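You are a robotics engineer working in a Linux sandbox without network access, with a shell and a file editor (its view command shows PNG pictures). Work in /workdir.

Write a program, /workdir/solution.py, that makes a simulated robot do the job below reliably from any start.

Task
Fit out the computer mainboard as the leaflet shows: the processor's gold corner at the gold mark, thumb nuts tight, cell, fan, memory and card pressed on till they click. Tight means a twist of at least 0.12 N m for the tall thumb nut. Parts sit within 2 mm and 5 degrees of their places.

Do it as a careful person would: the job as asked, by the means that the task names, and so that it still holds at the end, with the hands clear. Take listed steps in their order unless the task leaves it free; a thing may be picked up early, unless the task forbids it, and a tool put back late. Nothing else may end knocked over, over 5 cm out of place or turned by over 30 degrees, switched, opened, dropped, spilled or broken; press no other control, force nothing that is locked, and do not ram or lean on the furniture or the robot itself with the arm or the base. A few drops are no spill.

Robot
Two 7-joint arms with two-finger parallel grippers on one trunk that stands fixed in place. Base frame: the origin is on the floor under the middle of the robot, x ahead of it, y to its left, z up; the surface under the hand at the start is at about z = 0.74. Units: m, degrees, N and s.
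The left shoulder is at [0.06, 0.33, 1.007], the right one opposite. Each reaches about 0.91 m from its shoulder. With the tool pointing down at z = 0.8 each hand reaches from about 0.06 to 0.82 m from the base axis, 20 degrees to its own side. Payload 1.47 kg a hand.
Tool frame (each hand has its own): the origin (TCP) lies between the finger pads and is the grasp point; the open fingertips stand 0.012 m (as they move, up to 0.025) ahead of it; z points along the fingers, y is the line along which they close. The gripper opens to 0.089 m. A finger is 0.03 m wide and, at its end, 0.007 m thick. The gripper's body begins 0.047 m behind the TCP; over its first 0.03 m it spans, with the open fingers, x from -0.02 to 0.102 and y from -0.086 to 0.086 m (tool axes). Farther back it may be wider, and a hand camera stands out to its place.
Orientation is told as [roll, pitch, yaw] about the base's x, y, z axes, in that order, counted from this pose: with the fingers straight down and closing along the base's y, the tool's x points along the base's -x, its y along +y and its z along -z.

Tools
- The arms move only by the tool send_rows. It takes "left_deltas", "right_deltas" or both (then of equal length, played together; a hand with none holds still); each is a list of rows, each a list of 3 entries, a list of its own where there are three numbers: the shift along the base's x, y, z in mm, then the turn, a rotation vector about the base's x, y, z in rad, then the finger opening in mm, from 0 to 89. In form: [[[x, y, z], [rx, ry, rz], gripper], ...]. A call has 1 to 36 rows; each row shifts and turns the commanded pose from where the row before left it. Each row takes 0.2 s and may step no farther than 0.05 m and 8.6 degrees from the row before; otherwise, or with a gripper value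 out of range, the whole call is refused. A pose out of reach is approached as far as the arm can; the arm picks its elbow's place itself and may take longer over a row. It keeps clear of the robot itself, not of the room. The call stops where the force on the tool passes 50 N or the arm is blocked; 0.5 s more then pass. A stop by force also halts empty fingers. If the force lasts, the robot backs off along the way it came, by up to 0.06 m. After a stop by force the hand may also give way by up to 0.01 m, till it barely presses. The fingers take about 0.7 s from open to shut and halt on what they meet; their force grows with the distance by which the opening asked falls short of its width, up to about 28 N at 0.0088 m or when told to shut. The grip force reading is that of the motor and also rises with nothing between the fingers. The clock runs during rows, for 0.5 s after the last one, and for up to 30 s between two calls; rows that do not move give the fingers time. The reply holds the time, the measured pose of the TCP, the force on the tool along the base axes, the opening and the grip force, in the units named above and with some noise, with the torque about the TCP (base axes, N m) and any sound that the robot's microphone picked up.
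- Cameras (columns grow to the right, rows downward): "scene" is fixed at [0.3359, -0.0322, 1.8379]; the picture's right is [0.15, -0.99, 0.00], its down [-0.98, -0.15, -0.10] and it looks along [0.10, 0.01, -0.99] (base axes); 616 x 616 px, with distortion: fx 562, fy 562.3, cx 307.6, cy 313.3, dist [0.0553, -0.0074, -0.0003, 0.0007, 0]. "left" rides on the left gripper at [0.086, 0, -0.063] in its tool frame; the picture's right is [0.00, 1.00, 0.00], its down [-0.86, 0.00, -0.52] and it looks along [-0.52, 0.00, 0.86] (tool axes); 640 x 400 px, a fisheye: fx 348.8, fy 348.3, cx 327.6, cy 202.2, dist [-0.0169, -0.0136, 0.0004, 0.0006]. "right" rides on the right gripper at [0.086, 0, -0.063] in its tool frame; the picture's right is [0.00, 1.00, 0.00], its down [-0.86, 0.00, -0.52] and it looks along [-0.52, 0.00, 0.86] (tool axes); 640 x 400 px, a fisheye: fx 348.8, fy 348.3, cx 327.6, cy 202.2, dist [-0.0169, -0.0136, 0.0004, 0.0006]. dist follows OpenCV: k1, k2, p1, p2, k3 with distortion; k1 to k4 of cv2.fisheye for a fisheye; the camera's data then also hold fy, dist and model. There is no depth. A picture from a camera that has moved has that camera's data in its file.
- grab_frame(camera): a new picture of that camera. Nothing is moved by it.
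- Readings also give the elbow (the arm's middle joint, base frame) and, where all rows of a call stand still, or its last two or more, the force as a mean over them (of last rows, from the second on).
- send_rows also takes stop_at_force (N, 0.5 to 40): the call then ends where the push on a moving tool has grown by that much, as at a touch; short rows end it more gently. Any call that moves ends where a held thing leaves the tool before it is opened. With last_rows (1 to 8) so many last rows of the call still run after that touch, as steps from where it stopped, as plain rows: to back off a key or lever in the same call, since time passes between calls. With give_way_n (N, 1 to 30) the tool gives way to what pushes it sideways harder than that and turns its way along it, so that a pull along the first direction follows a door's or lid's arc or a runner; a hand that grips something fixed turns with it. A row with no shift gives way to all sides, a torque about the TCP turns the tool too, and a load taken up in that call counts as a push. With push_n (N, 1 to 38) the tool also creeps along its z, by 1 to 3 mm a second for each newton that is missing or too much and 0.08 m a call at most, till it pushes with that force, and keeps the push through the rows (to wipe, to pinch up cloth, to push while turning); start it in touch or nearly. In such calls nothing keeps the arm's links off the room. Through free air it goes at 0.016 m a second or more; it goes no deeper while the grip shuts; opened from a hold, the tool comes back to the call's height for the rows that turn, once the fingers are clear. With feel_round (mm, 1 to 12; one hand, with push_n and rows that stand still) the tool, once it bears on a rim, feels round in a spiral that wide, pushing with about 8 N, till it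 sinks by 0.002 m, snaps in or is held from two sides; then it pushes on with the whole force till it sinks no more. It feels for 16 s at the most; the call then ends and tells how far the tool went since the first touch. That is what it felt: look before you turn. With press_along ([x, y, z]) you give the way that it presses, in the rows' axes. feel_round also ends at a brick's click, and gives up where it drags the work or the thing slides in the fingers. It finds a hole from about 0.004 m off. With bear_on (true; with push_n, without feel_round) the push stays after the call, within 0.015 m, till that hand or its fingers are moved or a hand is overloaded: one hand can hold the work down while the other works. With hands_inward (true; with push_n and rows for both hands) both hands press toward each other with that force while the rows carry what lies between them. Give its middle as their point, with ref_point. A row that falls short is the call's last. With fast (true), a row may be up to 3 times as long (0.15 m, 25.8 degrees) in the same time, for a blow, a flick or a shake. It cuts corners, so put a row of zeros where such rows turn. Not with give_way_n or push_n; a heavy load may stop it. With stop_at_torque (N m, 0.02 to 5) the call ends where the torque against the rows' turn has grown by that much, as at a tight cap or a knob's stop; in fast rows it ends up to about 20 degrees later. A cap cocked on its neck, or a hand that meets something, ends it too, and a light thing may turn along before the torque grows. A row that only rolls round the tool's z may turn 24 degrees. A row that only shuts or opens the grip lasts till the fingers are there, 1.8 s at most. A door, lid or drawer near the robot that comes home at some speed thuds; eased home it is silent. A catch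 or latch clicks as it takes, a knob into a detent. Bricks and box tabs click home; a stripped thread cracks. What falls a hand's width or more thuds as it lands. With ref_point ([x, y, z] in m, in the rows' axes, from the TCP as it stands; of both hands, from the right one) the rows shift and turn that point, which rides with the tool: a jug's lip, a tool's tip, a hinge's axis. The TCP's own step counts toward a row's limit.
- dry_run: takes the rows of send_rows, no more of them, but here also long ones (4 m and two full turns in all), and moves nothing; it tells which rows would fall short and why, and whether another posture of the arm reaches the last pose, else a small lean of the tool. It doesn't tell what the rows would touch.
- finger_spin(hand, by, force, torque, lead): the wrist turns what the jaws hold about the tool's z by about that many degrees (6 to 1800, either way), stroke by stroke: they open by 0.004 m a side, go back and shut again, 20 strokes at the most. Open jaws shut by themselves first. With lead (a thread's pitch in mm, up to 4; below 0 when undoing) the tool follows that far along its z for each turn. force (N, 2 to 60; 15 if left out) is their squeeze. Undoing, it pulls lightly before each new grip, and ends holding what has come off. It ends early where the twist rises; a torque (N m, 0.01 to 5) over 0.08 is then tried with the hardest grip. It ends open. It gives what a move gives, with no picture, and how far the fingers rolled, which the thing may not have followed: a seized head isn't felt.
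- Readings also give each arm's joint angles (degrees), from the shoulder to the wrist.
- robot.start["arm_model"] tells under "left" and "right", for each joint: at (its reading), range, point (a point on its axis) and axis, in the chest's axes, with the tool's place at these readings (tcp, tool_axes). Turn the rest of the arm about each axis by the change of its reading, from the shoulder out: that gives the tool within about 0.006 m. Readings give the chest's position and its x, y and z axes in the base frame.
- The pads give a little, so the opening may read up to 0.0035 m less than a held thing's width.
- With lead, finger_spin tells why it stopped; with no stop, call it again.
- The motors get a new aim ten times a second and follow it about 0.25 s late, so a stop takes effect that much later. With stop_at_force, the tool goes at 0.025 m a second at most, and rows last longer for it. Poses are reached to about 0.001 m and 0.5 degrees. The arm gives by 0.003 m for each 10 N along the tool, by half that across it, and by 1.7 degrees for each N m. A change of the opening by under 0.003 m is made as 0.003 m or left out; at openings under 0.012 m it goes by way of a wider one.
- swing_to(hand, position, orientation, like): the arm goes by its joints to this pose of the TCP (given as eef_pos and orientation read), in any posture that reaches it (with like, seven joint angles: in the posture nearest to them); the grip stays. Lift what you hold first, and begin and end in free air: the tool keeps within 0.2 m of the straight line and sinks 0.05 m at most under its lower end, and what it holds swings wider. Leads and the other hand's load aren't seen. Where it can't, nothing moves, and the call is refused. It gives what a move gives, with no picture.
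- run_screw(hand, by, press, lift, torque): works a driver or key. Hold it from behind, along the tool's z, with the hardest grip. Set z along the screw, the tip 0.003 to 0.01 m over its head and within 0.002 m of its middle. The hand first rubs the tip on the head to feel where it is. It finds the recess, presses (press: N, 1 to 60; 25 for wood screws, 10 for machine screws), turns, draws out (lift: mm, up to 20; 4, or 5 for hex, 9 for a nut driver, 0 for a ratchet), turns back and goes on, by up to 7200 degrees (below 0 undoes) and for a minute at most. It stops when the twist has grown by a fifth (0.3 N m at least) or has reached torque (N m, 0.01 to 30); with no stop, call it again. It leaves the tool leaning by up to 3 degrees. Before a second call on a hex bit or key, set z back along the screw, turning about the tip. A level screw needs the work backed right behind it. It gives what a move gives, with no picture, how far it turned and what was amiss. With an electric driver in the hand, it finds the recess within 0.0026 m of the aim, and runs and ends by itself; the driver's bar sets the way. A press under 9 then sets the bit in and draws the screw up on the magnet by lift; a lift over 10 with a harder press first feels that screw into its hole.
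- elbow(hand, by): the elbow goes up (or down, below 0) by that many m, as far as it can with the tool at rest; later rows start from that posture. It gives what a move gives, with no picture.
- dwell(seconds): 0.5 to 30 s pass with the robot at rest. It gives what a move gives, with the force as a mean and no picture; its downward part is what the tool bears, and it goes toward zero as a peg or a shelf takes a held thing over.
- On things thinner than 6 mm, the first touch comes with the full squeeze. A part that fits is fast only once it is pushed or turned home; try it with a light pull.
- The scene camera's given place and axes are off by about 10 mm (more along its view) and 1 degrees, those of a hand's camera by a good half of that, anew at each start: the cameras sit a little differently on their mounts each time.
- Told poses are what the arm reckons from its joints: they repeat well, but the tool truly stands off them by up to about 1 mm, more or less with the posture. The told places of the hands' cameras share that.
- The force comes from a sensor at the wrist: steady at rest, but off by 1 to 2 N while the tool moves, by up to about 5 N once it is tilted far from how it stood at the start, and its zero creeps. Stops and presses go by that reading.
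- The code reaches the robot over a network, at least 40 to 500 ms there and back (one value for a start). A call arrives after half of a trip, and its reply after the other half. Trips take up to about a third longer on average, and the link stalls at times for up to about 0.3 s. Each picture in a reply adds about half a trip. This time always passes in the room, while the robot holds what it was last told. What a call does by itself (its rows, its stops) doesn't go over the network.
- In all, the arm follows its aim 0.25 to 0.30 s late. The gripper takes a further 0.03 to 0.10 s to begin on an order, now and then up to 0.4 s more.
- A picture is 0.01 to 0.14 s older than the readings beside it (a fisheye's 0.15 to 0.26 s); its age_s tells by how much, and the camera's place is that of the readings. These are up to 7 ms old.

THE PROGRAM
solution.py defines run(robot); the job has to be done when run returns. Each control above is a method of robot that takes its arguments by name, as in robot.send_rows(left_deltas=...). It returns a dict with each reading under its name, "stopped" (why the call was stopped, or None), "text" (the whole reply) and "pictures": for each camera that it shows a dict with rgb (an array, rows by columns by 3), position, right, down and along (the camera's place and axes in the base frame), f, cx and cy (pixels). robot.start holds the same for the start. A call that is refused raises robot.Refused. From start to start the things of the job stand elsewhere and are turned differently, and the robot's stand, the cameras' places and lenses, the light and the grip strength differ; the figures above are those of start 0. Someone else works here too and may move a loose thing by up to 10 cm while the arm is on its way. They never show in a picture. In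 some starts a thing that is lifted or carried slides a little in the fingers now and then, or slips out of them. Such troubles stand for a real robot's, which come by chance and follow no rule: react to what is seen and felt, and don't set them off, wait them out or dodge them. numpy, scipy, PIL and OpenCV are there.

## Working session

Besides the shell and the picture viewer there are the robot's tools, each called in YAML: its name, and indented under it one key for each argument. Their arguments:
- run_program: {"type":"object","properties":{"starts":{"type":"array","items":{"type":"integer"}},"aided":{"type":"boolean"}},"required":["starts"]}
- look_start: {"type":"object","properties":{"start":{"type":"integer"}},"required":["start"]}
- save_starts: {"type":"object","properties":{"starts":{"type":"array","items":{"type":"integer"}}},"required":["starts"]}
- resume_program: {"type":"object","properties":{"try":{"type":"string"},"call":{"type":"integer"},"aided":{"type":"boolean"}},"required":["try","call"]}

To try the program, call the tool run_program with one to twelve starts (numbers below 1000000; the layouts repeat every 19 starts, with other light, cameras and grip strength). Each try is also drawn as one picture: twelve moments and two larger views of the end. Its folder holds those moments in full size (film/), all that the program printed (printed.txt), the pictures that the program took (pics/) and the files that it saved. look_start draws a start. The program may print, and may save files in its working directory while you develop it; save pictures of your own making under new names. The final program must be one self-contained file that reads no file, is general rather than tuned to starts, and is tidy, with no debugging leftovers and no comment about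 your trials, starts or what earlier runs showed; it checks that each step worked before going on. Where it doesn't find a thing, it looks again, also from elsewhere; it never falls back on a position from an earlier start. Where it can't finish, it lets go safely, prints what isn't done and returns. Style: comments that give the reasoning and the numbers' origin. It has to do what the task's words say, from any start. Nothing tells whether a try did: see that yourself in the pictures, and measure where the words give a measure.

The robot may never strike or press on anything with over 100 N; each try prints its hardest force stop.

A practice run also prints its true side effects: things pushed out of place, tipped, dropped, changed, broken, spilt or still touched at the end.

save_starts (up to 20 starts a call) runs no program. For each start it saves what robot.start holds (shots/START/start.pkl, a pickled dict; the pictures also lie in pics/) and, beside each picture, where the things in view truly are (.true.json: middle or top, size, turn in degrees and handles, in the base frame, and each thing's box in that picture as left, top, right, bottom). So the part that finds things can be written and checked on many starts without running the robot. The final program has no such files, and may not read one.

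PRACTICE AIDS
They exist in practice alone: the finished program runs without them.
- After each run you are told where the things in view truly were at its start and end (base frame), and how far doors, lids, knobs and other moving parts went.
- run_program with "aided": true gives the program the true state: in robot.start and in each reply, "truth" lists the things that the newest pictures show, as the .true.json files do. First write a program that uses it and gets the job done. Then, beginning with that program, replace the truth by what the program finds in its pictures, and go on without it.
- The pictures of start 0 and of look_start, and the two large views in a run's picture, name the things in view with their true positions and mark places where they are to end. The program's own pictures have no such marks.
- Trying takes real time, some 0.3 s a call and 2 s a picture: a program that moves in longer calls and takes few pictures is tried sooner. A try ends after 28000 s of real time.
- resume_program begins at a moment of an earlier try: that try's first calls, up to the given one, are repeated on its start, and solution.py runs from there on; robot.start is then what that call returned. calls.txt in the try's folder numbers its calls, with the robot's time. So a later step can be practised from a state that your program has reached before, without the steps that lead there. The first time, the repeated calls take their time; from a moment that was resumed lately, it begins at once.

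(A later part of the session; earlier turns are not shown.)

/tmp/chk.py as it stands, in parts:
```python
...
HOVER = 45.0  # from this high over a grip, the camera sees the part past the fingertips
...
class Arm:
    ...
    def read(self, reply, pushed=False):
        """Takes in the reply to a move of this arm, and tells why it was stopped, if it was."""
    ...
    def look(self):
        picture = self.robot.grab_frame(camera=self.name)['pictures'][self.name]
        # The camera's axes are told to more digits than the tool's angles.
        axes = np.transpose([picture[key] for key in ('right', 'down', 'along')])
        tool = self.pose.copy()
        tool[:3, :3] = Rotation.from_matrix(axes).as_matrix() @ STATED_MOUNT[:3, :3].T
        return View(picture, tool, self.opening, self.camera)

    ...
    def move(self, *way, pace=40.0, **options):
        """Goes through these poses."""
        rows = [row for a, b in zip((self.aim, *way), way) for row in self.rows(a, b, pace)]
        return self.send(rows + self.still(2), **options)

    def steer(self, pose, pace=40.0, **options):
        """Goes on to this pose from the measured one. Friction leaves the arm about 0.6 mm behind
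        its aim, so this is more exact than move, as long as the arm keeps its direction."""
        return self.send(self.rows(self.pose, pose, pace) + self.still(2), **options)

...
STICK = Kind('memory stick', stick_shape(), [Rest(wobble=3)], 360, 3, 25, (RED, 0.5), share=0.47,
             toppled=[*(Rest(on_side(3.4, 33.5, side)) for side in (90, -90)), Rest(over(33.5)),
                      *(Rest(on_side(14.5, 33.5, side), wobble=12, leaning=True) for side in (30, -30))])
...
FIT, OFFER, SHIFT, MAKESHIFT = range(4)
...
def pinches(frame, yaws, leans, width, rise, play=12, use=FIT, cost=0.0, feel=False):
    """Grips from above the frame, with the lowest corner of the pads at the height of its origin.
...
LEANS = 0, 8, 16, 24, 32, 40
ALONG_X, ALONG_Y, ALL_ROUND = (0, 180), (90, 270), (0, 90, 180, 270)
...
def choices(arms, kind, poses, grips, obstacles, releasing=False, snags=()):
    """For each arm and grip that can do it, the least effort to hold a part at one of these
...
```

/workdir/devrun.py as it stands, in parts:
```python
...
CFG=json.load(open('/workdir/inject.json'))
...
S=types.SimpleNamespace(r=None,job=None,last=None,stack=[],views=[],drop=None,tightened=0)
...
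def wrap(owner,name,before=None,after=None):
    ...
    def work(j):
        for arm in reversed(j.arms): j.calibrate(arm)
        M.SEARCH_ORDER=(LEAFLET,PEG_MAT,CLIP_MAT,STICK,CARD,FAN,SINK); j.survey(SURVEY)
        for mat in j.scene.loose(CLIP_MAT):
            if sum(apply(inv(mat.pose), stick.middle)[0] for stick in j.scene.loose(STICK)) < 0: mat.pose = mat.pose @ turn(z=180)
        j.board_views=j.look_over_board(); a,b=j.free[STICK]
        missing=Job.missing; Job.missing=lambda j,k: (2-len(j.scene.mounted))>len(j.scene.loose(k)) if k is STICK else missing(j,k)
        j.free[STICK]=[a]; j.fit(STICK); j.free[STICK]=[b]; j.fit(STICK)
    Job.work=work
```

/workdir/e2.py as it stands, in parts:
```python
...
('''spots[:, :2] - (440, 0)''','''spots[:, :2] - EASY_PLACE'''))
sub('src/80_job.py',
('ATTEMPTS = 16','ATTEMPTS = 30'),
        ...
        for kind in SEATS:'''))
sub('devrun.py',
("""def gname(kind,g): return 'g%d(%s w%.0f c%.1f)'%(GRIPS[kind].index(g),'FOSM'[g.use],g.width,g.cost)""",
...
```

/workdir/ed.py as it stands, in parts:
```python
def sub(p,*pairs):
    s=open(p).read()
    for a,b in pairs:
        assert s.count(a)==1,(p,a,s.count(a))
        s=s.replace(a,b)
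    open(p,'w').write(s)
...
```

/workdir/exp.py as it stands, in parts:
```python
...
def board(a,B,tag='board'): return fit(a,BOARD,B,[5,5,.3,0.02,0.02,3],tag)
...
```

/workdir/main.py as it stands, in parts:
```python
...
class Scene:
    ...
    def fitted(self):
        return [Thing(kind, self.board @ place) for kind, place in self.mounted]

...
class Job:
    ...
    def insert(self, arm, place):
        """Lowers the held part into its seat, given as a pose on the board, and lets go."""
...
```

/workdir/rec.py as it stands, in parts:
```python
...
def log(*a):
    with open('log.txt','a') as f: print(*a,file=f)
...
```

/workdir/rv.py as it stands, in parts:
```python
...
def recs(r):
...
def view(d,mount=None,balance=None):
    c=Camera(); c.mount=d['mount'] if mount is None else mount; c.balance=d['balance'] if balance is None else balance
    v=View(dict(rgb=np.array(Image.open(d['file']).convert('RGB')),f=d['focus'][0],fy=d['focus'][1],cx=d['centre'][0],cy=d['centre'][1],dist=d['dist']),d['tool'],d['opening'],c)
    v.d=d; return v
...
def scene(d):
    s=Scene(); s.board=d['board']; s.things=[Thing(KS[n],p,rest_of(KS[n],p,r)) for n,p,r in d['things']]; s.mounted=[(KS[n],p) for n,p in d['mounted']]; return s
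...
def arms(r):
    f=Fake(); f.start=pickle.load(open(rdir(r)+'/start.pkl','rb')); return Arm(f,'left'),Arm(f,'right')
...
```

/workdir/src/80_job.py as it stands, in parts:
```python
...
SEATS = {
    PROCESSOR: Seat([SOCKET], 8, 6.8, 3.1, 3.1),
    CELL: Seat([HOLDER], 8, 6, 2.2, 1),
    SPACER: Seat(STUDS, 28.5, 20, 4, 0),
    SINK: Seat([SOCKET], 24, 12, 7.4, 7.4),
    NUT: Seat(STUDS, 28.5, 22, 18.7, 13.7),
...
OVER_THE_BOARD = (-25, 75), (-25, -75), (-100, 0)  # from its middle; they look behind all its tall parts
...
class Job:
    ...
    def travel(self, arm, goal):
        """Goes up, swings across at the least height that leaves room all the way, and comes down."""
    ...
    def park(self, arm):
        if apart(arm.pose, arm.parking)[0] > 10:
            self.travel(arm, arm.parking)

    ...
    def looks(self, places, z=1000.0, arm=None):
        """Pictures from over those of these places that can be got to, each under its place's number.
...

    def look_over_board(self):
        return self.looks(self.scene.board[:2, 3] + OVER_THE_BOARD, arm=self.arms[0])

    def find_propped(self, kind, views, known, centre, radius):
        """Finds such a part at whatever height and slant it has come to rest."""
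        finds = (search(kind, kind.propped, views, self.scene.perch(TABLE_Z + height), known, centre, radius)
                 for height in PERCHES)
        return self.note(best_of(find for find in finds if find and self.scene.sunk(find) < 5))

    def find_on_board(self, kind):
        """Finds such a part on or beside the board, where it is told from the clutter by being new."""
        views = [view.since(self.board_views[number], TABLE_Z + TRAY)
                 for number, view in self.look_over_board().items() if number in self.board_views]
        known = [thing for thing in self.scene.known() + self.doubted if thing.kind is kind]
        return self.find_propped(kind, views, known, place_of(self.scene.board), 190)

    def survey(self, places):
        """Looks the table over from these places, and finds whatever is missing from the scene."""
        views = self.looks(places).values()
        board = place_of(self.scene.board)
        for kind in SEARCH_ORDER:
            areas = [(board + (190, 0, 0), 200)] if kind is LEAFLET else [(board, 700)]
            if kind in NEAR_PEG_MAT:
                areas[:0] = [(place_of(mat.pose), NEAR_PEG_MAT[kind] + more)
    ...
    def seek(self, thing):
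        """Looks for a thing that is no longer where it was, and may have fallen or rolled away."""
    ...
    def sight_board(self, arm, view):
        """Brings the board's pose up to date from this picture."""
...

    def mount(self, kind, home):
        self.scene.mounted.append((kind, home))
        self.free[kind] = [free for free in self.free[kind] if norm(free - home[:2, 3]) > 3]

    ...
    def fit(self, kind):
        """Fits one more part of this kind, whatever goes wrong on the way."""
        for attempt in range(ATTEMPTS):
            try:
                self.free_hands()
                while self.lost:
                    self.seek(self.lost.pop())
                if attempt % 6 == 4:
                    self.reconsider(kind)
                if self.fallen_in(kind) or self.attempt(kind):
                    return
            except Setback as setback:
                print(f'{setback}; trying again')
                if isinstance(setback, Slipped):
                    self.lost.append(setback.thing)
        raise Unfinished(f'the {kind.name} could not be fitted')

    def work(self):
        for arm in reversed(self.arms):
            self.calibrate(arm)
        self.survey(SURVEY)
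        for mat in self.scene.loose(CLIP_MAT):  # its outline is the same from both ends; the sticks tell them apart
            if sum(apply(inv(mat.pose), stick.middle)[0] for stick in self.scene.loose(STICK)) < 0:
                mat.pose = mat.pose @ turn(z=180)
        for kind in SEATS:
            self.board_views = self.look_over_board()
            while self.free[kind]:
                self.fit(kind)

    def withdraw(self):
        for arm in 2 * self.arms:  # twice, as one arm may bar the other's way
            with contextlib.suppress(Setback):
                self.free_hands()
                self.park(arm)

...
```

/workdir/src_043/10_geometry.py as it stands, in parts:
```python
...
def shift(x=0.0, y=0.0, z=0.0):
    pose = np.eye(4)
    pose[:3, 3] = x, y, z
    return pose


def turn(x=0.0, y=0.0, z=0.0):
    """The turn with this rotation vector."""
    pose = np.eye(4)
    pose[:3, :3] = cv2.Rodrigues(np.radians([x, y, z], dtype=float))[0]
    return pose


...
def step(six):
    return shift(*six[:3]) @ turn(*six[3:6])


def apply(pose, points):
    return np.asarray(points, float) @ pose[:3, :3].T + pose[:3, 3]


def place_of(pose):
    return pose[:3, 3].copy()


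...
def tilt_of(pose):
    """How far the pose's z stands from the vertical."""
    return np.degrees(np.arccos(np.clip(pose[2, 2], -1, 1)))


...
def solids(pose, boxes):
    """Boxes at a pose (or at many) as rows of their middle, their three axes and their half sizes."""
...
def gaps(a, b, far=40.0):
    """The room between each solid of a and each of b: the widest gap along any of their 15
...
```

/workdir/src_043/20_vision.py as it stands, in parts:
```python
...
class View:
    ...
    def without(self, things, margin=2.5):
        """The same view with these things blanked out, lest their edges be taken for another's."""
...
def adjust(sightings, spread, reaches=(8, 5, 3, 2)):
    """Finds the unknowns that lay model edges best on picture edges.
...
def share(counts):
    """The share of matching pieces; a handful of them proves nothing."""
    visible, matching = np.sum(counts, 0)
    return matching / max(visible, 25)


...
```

```bash
cd /workdir; grep -n "^def matches" -A14 src/20_vision.py; grep -n "^def refine" -A14 src/20_vision.py; grep -n "def without" -A14 src/20_vision.py; grep -n "^def share" -A4 src/20_vision.py; grep -n "^def step" -A5 src/10_geometry.py; grep -n "^def overhead" -A8 src/*.py; sed -n 70,76p src/60_grips.py
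cat > /tmp/t4.py <<'E'
import sys; sys.path.insert(0,'/workdir')
from rv import *
def lean_of(views,board,home,others):
    views=[v.without(others) for v in views]
    def fit(l):
        def pose(c): return board@home@step(c+(0,0,0,0,l,0))
        change,counts=adjust([(v,STICK.shape,lambda c,v=v:inv(v.pose)@pose(c)) for v in views],[0.3,1,0.5,0.2,4,0.2])
        return share(counts),l+change[4]
    return sorted((fit(l) for l in range(-15,16,5)),reverse=True)
for D in sorted(glob.glob('/workdir/runs/04[14]_start*')):
    r=str(int(D.split('/')[-1][:3]))+'_'+D.split('start')[-1]; R=recs(r)
    L=[d for d in R if d['stack'][-1:]==['look_over_board'] and any(k=='memory stick' for k,_ in d['mounted'])]
    for ds in ([L[-3:]] if len(L)<7 else [L[:3],L[6:9],L[-3:]]):
        if len(ds)<3: continue
        s=scene(ds[0]); vs=[view(d) for d in ds]; t0=time.time(); out=[]
        for k,home in s.mounted:
            if k is not STICK: continue
            f=lean_of(vs,s.board,home,[t for t in s.fitted() if t.kind is not STICK])
            c=apply(s.board@home,[0,0,17]); t=min((t for t in ds[0]['truth'] if 'stick' in t['name']),key=lambda t:norm(np.multiply(t['centre'],1000)-c))
            alt=[x for x in f if abs(x[1]-f[0][1])>2][:1]
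            out.append('x%.0f true %s (dx %.1f): %.1f share %.2f alt %s'%(home[0,3],t['tilt'],apply(inv(s.board@home),np.multiply(t['centre'],1000))[0],f[0][1],f[0][0],np.round(alt,2).tolist()))
        print(r,ds[0]['n'],' | '.join(out),'%.1fs'%(time.time()-t0),flush=True)
E
timeout 250 python3 /tmp/t4.py
```

```text
264:def matches(view, shape, relative):
265-    """The count of the shape's visible pieces, and of those with a clear edge within a pixel."""
266-    pieces, pixels, normal = view.outline(shape, relative)
267-    if not len(pieces):
268-        return 0, 0
269-    offset, strength = view.edges_near(pieces, pixels, normal, 2)
270-    return len(pieces), np.sum(np.clip(strength / CLEAR_EDGE - 0.5, 0, 1) * np.clip(2 - 1.4 * np.abs(offset), 0, 1))
271-
272-
273-def share(counts):
274-    """The share of matching pieces; a handful of them proves nothing."""
275-    visible, matching = np.sum(counts, 0)
276-    return matching / max(visible, 25)
277-
278-
279:def refine(shape, views, pose, spread, reaches=(8, 5, 3, 2)):
280-    """The best pose near this one, and its share of matching edges. The spread (three shifts,
281-    three turns) counts along the base's axes, round the pose's origin."""
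282-    origin = shift(*place_of(pose))
283-    axes = inv(origin) @ pose
284-    sightings = [(view, shape, lambda x, before=inv(view.pose) @ origin: before @ step(x) @ axes) for view in views]
285-    x, counts = adjust(sightings, spread, reaches)
286-    return origin @ step(x) @ axes, share(counts)
287-
288-
289-def sweep(shape, view, pose, offsets, slack):
290-    """How well the shape's outline fits (1 at best) at this pose moved by each of the level
291-    offsets. An edge may be off by about the slack (mm)."""
292-    to_camera = inv(view.pose)
293-    whole = shape.seen_from(apply(inv(pose), place_of(view.pose)))
111:    def without(self, things, margin=2.5):
112-        """The same view with these things blanked out, lest their edges be taken for another's."""
113-        view = copy.copy(self)
114-        view.blank = self.blank.copy()
115-        for solid in (solid for thing in things for solid in thing.solids):
116-            hull = self.pixels(apply(inv(self.pose), solid[0] + (CUBE * (solid[4] + margin)) @ solid[1:4]))
117-            cv2.fillConvexPoly(view.blank, cv2.convexHull(np.int32(hull)), 1)
118-        return view
119-
120-    def since(self, earlier, z):
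121-        """The same view, in which only what is new counts. The earlier one is from nearly the
122-        same place; the two are laid over each other for things at about this height."""
123-        grid = np.float32(np.indices(self.size)).T
124-        lens = np.c_[np.diag([*self.focus, 1])[:, :2], [*self.centre, 1]]
125-        rays = at_height(cv2.fisheye.undistortPoints(grid.reshape(-1, 1, 2), lens, self.dist).reshape(grid.shape), 1.0)
273:def share(counts):
274-    """The share of matching pieces; a handful of them proves nothing."""
275-    visible, matching = np.sum(counts, 0)
276-    return matching / max(visible, 25)
277-
38:def step(six):
39-    return shift(*six[:3]) @ turn(*six[3:6])
40-
41-
42-def apply(pose, points):
43-    return np.asarray(points, float) @ pose[:3, :3].T + pose[:3, 3]
src/45_calibrate.py:10:def overhead(x, y, z, yaw=0.0):
src/45_calibrate.py-11-    """The tool's pose that has the camera here, looking straight down."""
src/45_calibrate.py-12-    axes = hand(yaw, LOOKING_DOWN)
src/45_calibrate.py-13-    return shift(*(np.array([x, y, z]) - place_of(axes @ STATED_MOUNT))) @ axes
src/45_calibrate.py-14-
src/45_calibrate.py-15-
src/45_calibrate.py-16-def board_in(view):
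src/45_calibrate.py-17-    """The board's pose as this picture alone tells it, or None. It is the largest green thing."""
src/45_calibrate.py-18-    grid = lattice(250, 950, -450, 550, 3)
                yield grip


LEANS = 0, 8, 16, 24, 32, 40
ALONG_X, ALONG_Y, ALL_ROUND = (0, 180), (90, 270), (0, 90, 180, 270)
ON_SIDE, OTHER_SIDE, CARD_FACE, CARD_BACK = turn(y=-90), turn(y=90), turn(x=-90), turn(x=90)
GRIPS = {
41_285 1076 x54 true 0 (dx -0.3): -1.3 share 0.51 alt [[0.23, -12.88]] | x73 true 1 (dx -0.3): -0.1 share 0.53 alt [] 0.3s
41_286 908 x54 true 3 (dx -1.7): -3.3 share 0.43 alt [[0.11, 12.29]] 0.1s
41_286 940 x54 true 3 (dx -1.7): -2.6 share 0.45 alt [[0.17, 16.85]] 0.1s
41_286 1245 x54 true 4 (dx -1.7): -4.8 share 0.52 alt [[0.31, -1.71]] 0.1s
41_288 1003 x54 true 0 (dx 0.2): -0.0 share 0.49 alt [[0.16, -16.46]] | x73 true 0 (dx 0.2): 1.0 share 0.49 alt [] 0.3s
41_290 896 x54 true 1 (dx -0.1): -1.2 share 0.51 alt [[0.43, -3.51]] | x73 true 0 (dx -0.1): 0.2 share 0.53 alt [] 0.3s
41_291 1025 x54 true 1 (dx -0.5): -1.1 share 0.48 alt [[0.22, -11.84]] | x73 true 0 (dx -0.5): -0.5 share 0.50 alt [] 0.2s
41_294 1208 x54 true 0 (dx -0.1): 0.5 share 0.52 alt [] | x73 true 1 (dx -0.0): -0.4 share 0.64 alt [] 0.3s
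41_295 951 x73 true 6 (dx 0.9): 4.7 share 0.44 alt [[0.19, -19.69]] | x54 true 1 (dx -0.2): -1.2 share 0.49 alt [[0.23, -14.12]] 0.2s
41_299 1014 x54 true 1 (dx -0.6): -1.4 share 0.50 alt [] | x73 true 0 (dx -0.6): -0.3 share 0.53 alt [] 0.2s
41_300 946 x54 true 3 (dx -1.1): -3.2 share 0.55 alt [] | x73 true 0 (dx -0.8): -0.6 share 0.49 alt [[0.2, -8.57]] 0.2s
41_301 1104 x54 true 0 (dx 1.5): 0.8 share 0.54 alt [[0.22, -4.04]] | x73 true 0 (dx 0.6): 0.5 share 0.63 alt [[0.18, -14.55]] 0.3s
41_302 1110 x54 true 1 (dx 0.3): -1.1 share 0.47 alt [[0.21, -12.64]] | x73 true 1 (dx 0.3): -0.9 share 0.54 alt [] 0.3s
41_303 1626 x54 true 2 (dx -0.2): 1.4 share 0.42 alt [[0.22, -15.19]] 0.1s
41_303 1668 x54 true 2 (dx -0.2): 0.2 share 0.40 alt [[0.19, 17.48]] 0.1s
41_303 2099 x54 true 14 (dx -3.2): -11.1 share 0.41 alt [[0.2, 13.18]] | x84 true 56 (dx -1.4): -0.0 share 0.70 alt [] 0.3s
44_286 167 x54 true 15 (dx -4.4): -14.2 share 0.33 alt [[0.17, 10.34]] 0.1s
44_286 236 x54 true 15 (dx -4.4): -14.2 share 0.34 alt [[0.16, 10.17]] 0.1s
44_286 282 x54 true 15 (dx -4.4): -14.5 share 0.35 alt [[0.17, 10.01]] 0.1s
44_303 187 x54 true 0 (dx 0.7): 1.7 share 0.43 alt [[0.19, -15.04]] 0.1s
44_303 232 x54 true 0 (dx 0.7): 1.0 share 0.37 alt [[0.26, 7.39]] 0.1s
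44_303 346 x54 true 10 (dx -2.3): -8.3 share 0.50 alt [[0.32, -2.14]] 0.1s
```

```bash
cd /workdir; python3 - <<'E'
from ed import *
sub('src/80_job.py',
("""    def look_over_board(self):
        return self.looks(self.scene.board[:2, 3] + OVER_THE_BOARD, arm=self.arms[0])
""","""    def look_over_board(self):
        \"\"\"Pictures of the whole board. They also tell how the fitted sticks lean in their slots.\"\"\"
        views = self.looks(self.scene.board[:2, 3] + OVER_THE_BOARD, arm=self.arms[0])
        for number, (kind, pose) in enumerate(self.scene.mounted):
            if kind is STICK and views:
                home = shift(*place_of(pose))
                self.scene.mounted[number] = kind, home @ turn(y=self.lean_at(home, views.values()))
        return views

    def lean_at(self, home, views):
        \"\"\"The angle by which the stick at this home leans. Under 2.5 degrees, which is twice the
        pictures' error and half of what is allowed, it counts as upright.\"\"\"
        def fit(lean):
            def seen_in(view):
                return lambda change: inv(view.pose) @ self.scene.board @ home @ step(change + (0, 0, 0, 0, lean, 0))

            change, counts = adjust([(view, STICK.shape, seen_in(view)) for view in bare], [0.5, 1, 0.5, 0.2, 4, 0.2])
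            return share(counts), lean + change[4]

        bare = [view.without(thing for thing in self.scene.fitted() if thing.kind is not STICK) for view in views]
        agreement, lean = max(map(fit, range(-15, 16, 5)))
        return lean if agreement > 0.27 and abs(lean) > 2.5 else 0
"""),
("""    def mount(self, kind, home):
""","""    def leaning_sticks(self):
        \"\"\"The poses on the board of the fitted sticks that lean, unless a loose part is wedged against them.\"\"\"
        def wedged(pose):
            stick = solids(self.scene.board @ pose, STICK.shape.boxes)
            return any(gaps(stick, thing.solids).min() < 3 for thing in self.scene.things if thing.kind in SEATS)

        return [pose for kind, pose in self.scene.mounted if kind is STICK and tilt_of(pose) > 1 and not wedged(pose)]

    def set_upright(self, pose, beyond):
        \"\"\"Pushes a leaning stick's top back over its slot, and so far beyond, with the pad of one finger.\"\"\"
        home, side = shift(*place_of(pose)), np.sign(pose[0, 2])
        clear = 33.5 * pose[0, 2] + 2.5 * side
        pads = [grip for opening in (20, 34, 44) for grip in
                pinches(shift(side * (3.4 - opening / 2), 0, 29), ALONG_Y, LEANS[:4], opening, 4.5, play=0)]
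        ways = choices(self.arms, STICK, [self.scene.board @ home @ shift(x=clear)],
                       [grip for grip in pads if grip.use == FIT], self.scene.solids())
        if not ways:
            return
        arm, grip = min(ways, key=lambda way: ways[way][0])

        def tool(x, z=0):
            return self.scene.board @ home @ shift(x, 0, z) @ grip.pose

        self.park(arm.partner)
        arm.jaws = grip.open
        self.travel(arm, tool(clear, 30))
        self.sight_board(arm, arm.look())
        arm.steer(tool(clear, 10))
        if not arm.steer(tool(clear), pace=1.5, stop_at_force=3):
            arm.steer(tool(-beyond * side), pace=0.5, stop_at_force=8)
            arm.steer(tool(2 * side))
        arm.move(shift(z=HOVER) @ arm.pose)

    def straighten_sticks(self):
        \"\"\"A stick stays askew in its slot once something has brushed it, as the finger does that
        comes down beside it with the other stick. It may spring back a little from each push.\"\"\"
        for beyond in 0.3, 0.6, 0.9, 1.2:
            if not self.leaning_sticks():
                return
            for pose in self.leaning_sticks():
                with contextlib.suppress(Setback):
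                    self.set_upright(pose, beyond)
            self.look_over_board()

    def mount(self, kind, home):
"""),
("""                    self.seek(self.lost.pop())
                if attempt % 6 == 4:
""","""                    self.seek(self.lost.pop())
                self.straighten_sticks()
                if attempt % 6 == 4:
"""),
("""                self.fit(kind)

    def withdraw""","""                self.fit(kind)
        self.look_over_board()
        self.straighten_sticks()
        if self.leaning_sticks():
            print('Not done: a memory stick still leans in its slot')

    def withdraw"""))
s=open('devrun.py').read()
s=s.replace("j.free[STICK]=[a]; j.fit(STICK); j.free[STICK]=[b]; j.fit(STICK)\n","""j.free[STICK]=[a]; j.fit(STICK); j.free[STICK]=[b]; j.fit(STICK)
        for x,by in CFG.get('shove',[]):
            if len(j.scene.mounted)<2 or time.time()-S.t0>CFG['limit']+100: break
            j.look_over_board(); j.straighten_sticks(); log('@ SHOVE',x,by)
            j.set_upright(shift(x,21.4,1)@turn(y=-0.1*np.sign(by)),abs(by))
        j.look_over_board(); j.straighten_sticks()
""")
s+='''
def stick_truth(j,home):
    T=[t for t in S.r.truth or [] if 'stick' in t['name']]; c=apply(j.scene.board@home,[0,0,17])
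    t=min(T,key=lambda t:norm(np.multiply(t['centre'],1000)-c),default=None)
    return '' if t is None else 'TRUE tilt %s mid %s'%(t['tilt'],apply(inv(j.scene.board@home),np.multiply(t['centre'],1000)))
wrap(Job,'lean_at',after=lambda r,j,h,v:log('@ LEAN x%.0f %.1f'%(h[0,3],r),stick_truth(j,h)))
wrap(Job,'set_upright',before=lambda j,p,b:log('@ UPRIGHT x%.0f %.1f'%(p[0,3],b)))
'''
open('devrun.py','w').write(s)
E
python3 build.py /tmp/chk.py; grep -n "def tilt_of" -A3 src/10_geometry.py; tail -22 runs/044_start303/log.txt | sed 's/ q \[[^]]*\]//' | cut -c1-170 | head -14; grep -c "hold False 2[34]\.. of 33.5" runs/04[01]*/log.txt; grep -c "hold True 3[34]\.. of 33.5" runs/04[01]*/log.txt | tr '\n' ' '
```

```text
unused: []
longest line 120 lines 2417 over 120: 0
54:def tilt_of(pose):
55-    """How far the pose's z stands from the vertical."""
56-    return np.degrees(np.arccos(np.clip(pose[2, 2], -1, 1)))
57-
@ PLAN memory stick [441.1  -0.1 744.6] right g168(O w34 c0.0) > g50(F w7 c1.2)  cost 7.4 to [73.  21.4  1. ] 1s 02:05:26
@ pick_up
#380 t=880 R swing   -> [479.9, -47.8, 836.2] [-0.2, 0.0, 176.0] F [-0.1, -0.3, 0.1] T [0.05, 0.0, 0.01] o20.1 0.1  (1.1s)
#381 t=882 R send_ 3 rows [ 0.  -0.1 -0. ] 0deg g45.5  -> [479.8, -48.1, 836.3] [-0.2, 0.1, 176.0] F [-0.4, -0.3, 0.0] T [0.04, -0.05, 0.01] o45.0 0.1  (0.3s)
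#382 pic right
#383 t=884 R send_ 5 rows [  3.1  45.  -24.9] 0deg g45.5  -> [482.3, -3.3, 811.5] [-0.2, 0.1, 176.0] F [-0.1, -0.3, 0.1] T [0.05, -0.01, 0.01] o45.0 0.1  (0.4s)
#384 pic right
@ examine memory stick [440.8 -16.6 743.6] yaw -5.3 tilt 90.0 share 0.71 ev 279 rest 3 TRUE-mid [ 0.1 -0.2 -0.6] tilt 90 yaw -139.0 moved [ 0.8  0.3 -1. ] 5s
#385 t=890 R send_ 3 rows [  1.6   0.8 -11. ] 0deg g45.5  -> [484.9, -2.5, 800.5] [0.1, -0.3, 176.5] F [0.1, -0.3, -0.1] T [0.05, 0.01, 0.01] o45.0 0.0  (1.2s)
#386 t=893 R send_ 12 rows [ -1.  -0. -27.] 0deg g45.5 {'stop_at_force': 5} -> [483.6, -2.4, 773.4] [0.1, -0.3, 176.5] F [-0.2, -0.1, 0.3] T [0.02, -0.03, 0.01] o45.0 0.0
#387 t=897 R send_ 18 rows [ 0.3 -0.1 -9.4] 0deg g45.5 {'stop_at_force': 3} -> [483.5, -2.1, 764.5] [-0.3, 0.1, 176.0] F [-0.1, -0.3, 0.1] T [0.03, 0.0, 0.01] o45.0 0.0  
#388 t=898 R send_ 3 rows [0 0 0] 0deg g23.5  -> [483.8, -2.3, 765.2] [-0.2, 0.1, 176.0] F [1.3, -1.1, 2.9] T [-0.05, 0.0, 0.04] o23.9 0.2  (0.4s)
@ hold False 23.9 of 33.5 
@ release 
runs/040_start268/log.txt:0
runs/040_start274/log.txt:0
runs/040_start278/log.txt:0
runs/041_start285/log.txt:0
runs/041_start286/log.txt:0
runs/041_start288/log.txt:0
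runs/041_start290/log.txt:0
runs/041_start291/log.txt:0
runs/041_start294/log.txt:0
runs/041_start295/log.txt:0
runs/041_start299/log.txt:0
runs/041_start300/log.txt:0
runs/041_start301/log.txt:0
runs/041_start302/log.txt:0
runs/041_start303/log.txt:0
runs/040_start268/log.txt:0 runs/040_start274/log.txt:0 runs/040_start278/log.txt:0 runs/041_start285/log.txt:0 runs/041_start286/log.txt:0 runs/041_start288/log.txt:0 runs/041_start290/log.txt:0 runs/041_start291/log.txt:0 runs/041_start294/log.txt:2 runs/041_start295/log.txt:0 runs/041_start299/log.txt:0 runs/041_start300/log.txt:0 runs/041_start301/log.txt:1 runs/041_start302/log.txt:0 runs/041_start303/log.txt:0 
```

```bash
cd /workdir; echo '{"p":0,"skip":1,"limit":600,"wedge":[[[82,15,-25],[81,13,-20]],[]],"shove":[[54,-3],[73,4],[54,2.5],[73,-2.5],[54,-6],[73,2]]}' > inject.json
```

```text
(no output)
```

run_program:
  starts: [286,295]
  aided: true

```text
start 286: the program ran to its end; ended at 1478 s after 724 calls; force stops 0; side effects: none; picture: runs/045_start286/film.png
truly, at the start (base frame, m): computer mainboard middle [0.618, -0.035, 0.761], turned -90.0 degrees; processor middle [0.56, 0.155, 0.753], turned -90.0 degrees; finned heat sink middle [0.431, -0.222, 0.759], turned 128.0 degrees; nylon spacer middle [0.453, 0.045, 0.746], turned -147.0 degrees; nylon spacer middle [0.478, 0.338, 0.746], turned -2.0 degrees; nylon spacer middle [0.773, 0.194, 0.746], turned -116.0 degrees; nylon spacer middle [0.468, 0.218, 0.746], turned -69.0 degrees; coin cell middle [0.56, 0.24, 0.753], turned -90.0 degrees; tall thumb nut middle [0.67, 0.281, 0.752], turned 67.0 degrees; tall thumb nut middle [0.706, 0.185, 0.752], turned -69.0 degrees; tall thumb nut middle [0.739, 0.154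, 0.75], turned 8.0 degrees; tall thumb nut middle [0.755, 0.077, 0.748], turned -136.0 degrees; square fan middle [0.499, -0.342, 0.747], turned -21.0 degrees; memory stick middle [0.69, -0.194, 0.761], turned -89.0 degrees; memory stick middle [0.69, -0.236, 0.761], turned -89.0 degrees; network card middle [0.645, -0.441, 0.748], turned 170.0 degrees
truly, at the end (base frame, m): computer mainboard middle [0.618, -0.035, 0.761], turned -90.0 degrees; processor middle [0.56, 0.155, 0.753], turned -90.0 degrees; finned heat sink middle [0.431, -0.222, 0.759], turned 128.0 degrees; nylon spacer middle [0.452, 0.055, 0.746], turned -102.0 degrees; nylon spacer middle [0.478, 0.338, 0.746], turned -2.0 degrees; nylon spacer middle [0.773, 0.194, 0.746], turned -116.0 degrees; nylon spacer middle [0.468, 0.218, 0.746], turned -69.0 degrees; coin cell middle [0.56, 0.24, 0.753], turned -90.0 degrees; tall thumb nut middle [0.67, 0.281, 0.752], turned 67.0 degrees; tall thumb nut middle [0.706, 0.185, 0.752], turned -69.0 degrees; tall thumb nut middle [0.739, 0.154, 0.75], turned 8.0 degrees; tall thumb nut middle [0.755, 0.077, 0.748], turned -136.0 degrees; square fan middle [0.499, -0.342, 0.747], turned -21.0 degrees; memory stick middle [0.64, -0.088, 0.774], turned -90.0 degrees; memory stick middle [0.64, -0.108, 0.774], turned -90.0 degrees; network card middle [0.645, -0.441, 0.748], turned 170.0 degrees
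t recent call last):
  File "/workdir/devrun.py", line 152, in run
    try: M.run(S.r)
         ~~~~~^^^^^
  File "/workdir/runs/045_start286/snapshot.py", line 2421, in run
    job.withdraw()
    ~~~~~~~~~~~~^^
  File "/workdir/runs/045_start286/snapshot.py", line 2410, in withdraw
    self.free_hands()
    ~~~~~~~~~~~~~~~^^
  File "/workdir/devrun.py", line 196, in timed
    if time.time()-S.t0>CFG['limit'] and not getattr(S,'over',0): S.over=1; raise Unfinished('time')
                                                                            ^^^^^^^^^^^^^^^^^^^^^^^^
main.Unfinished: time

start 295: the program ran to its end; ended at 920 s after 558 calls; force stops 0; side effects: none; picture: runs/045_start295/film.png
truly, at the start (base frame, m): computer mainboard middle [0.666, 0.055, 0.761], turned -85.0 degrees; processor middle [0.51, 0.248, 0.753], turned -85.0 degrees; finned heat sink middle [0.563, -0.178, 0.759], turned -101.0 degrees; nylon spacer middle [0.654, 0.253, 0.75], turned -141.0 degrees; nylon spacer middle [0.477, 0.386, 0.75], turned -132.0 degrees; nylon spacer middle [0.52, 0.154, 0.746], turned 99.0 degrees; nylon spacer middle [0.763, 0.382, 0.746], turned -70.0 degrees; coin cell middle [0.503, 0.333, 0.753], turned -85.0 degrees; tall thumb nut middle [0.819, 0.35, 0.748], turned 65.0 degrees; tall thumb nut middle [0.643, 0.366, 0.752], turned -8.0 degrees; tall thumb nut middle [0.69, 0.299, 0.749], turned -135.0 degrees; tall thumb nut middle [0.68, 0.22, 0.75], turned -71.0 degrees; square fan middle [0.504, -0.347, 0.747], turned -127.0 degrees; memory stick middle [0.733, -0.105, 0.761], turned -90.0 degrees; memory stick middle [0.733, -0.147, 0.761], turned -90.0 degrees; network card middle [0.766, -0.261, 0.752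], turned -118.0 degrees
truly, at the end (base frame, m): computer mainboard middle [0.666, 0.055, 0.761], turned -85.0 degrees; processor middle [0.51, 0.248, 0.753], turned -85.0 degrees; finned heat sink middle [0.563, -0.178, 0.759], turned -101.0 degrees; nylon spacer middle [0.654, 0.253, 0.75], turned -141.0 degrees; nylon spacer middle [0.477, 0.386, 0.75], turned -132.0 degrees; nylon spacer middle [0.52, 0.154, 0.746], turned 99.0 degrees; nylon spacer middle [0.763, 0.382, 0.746], turned -70.0 degrees; coin cell middle [0.503, 0.333, 0.753], turned -85.0 degrees; tall thumb nut middle [0.819, 0.35, 0.748], turned 65.0 degrees; tall thumb nut middle [0.643, 0.366, 0.752], turned -8.0 degrees; tall thumb nut middle [0.69, 0.299, 0.749], turned -135.0 degrees; tall thumb nut middle [0.68, 0.22, 0.75], turned -71.0 degrees; square fan middle [0.504, -0.347, 0.747], turned -127.0 degrees; memory stick middle [0.693, 0.003, 0.774], turned -85.0 degrees; memory stick middle [0.694, -0.016, 0.774], turned -85.0 degrees; network card middle [0.766, -0.261, 0.752], turned -118.0 degrees
```

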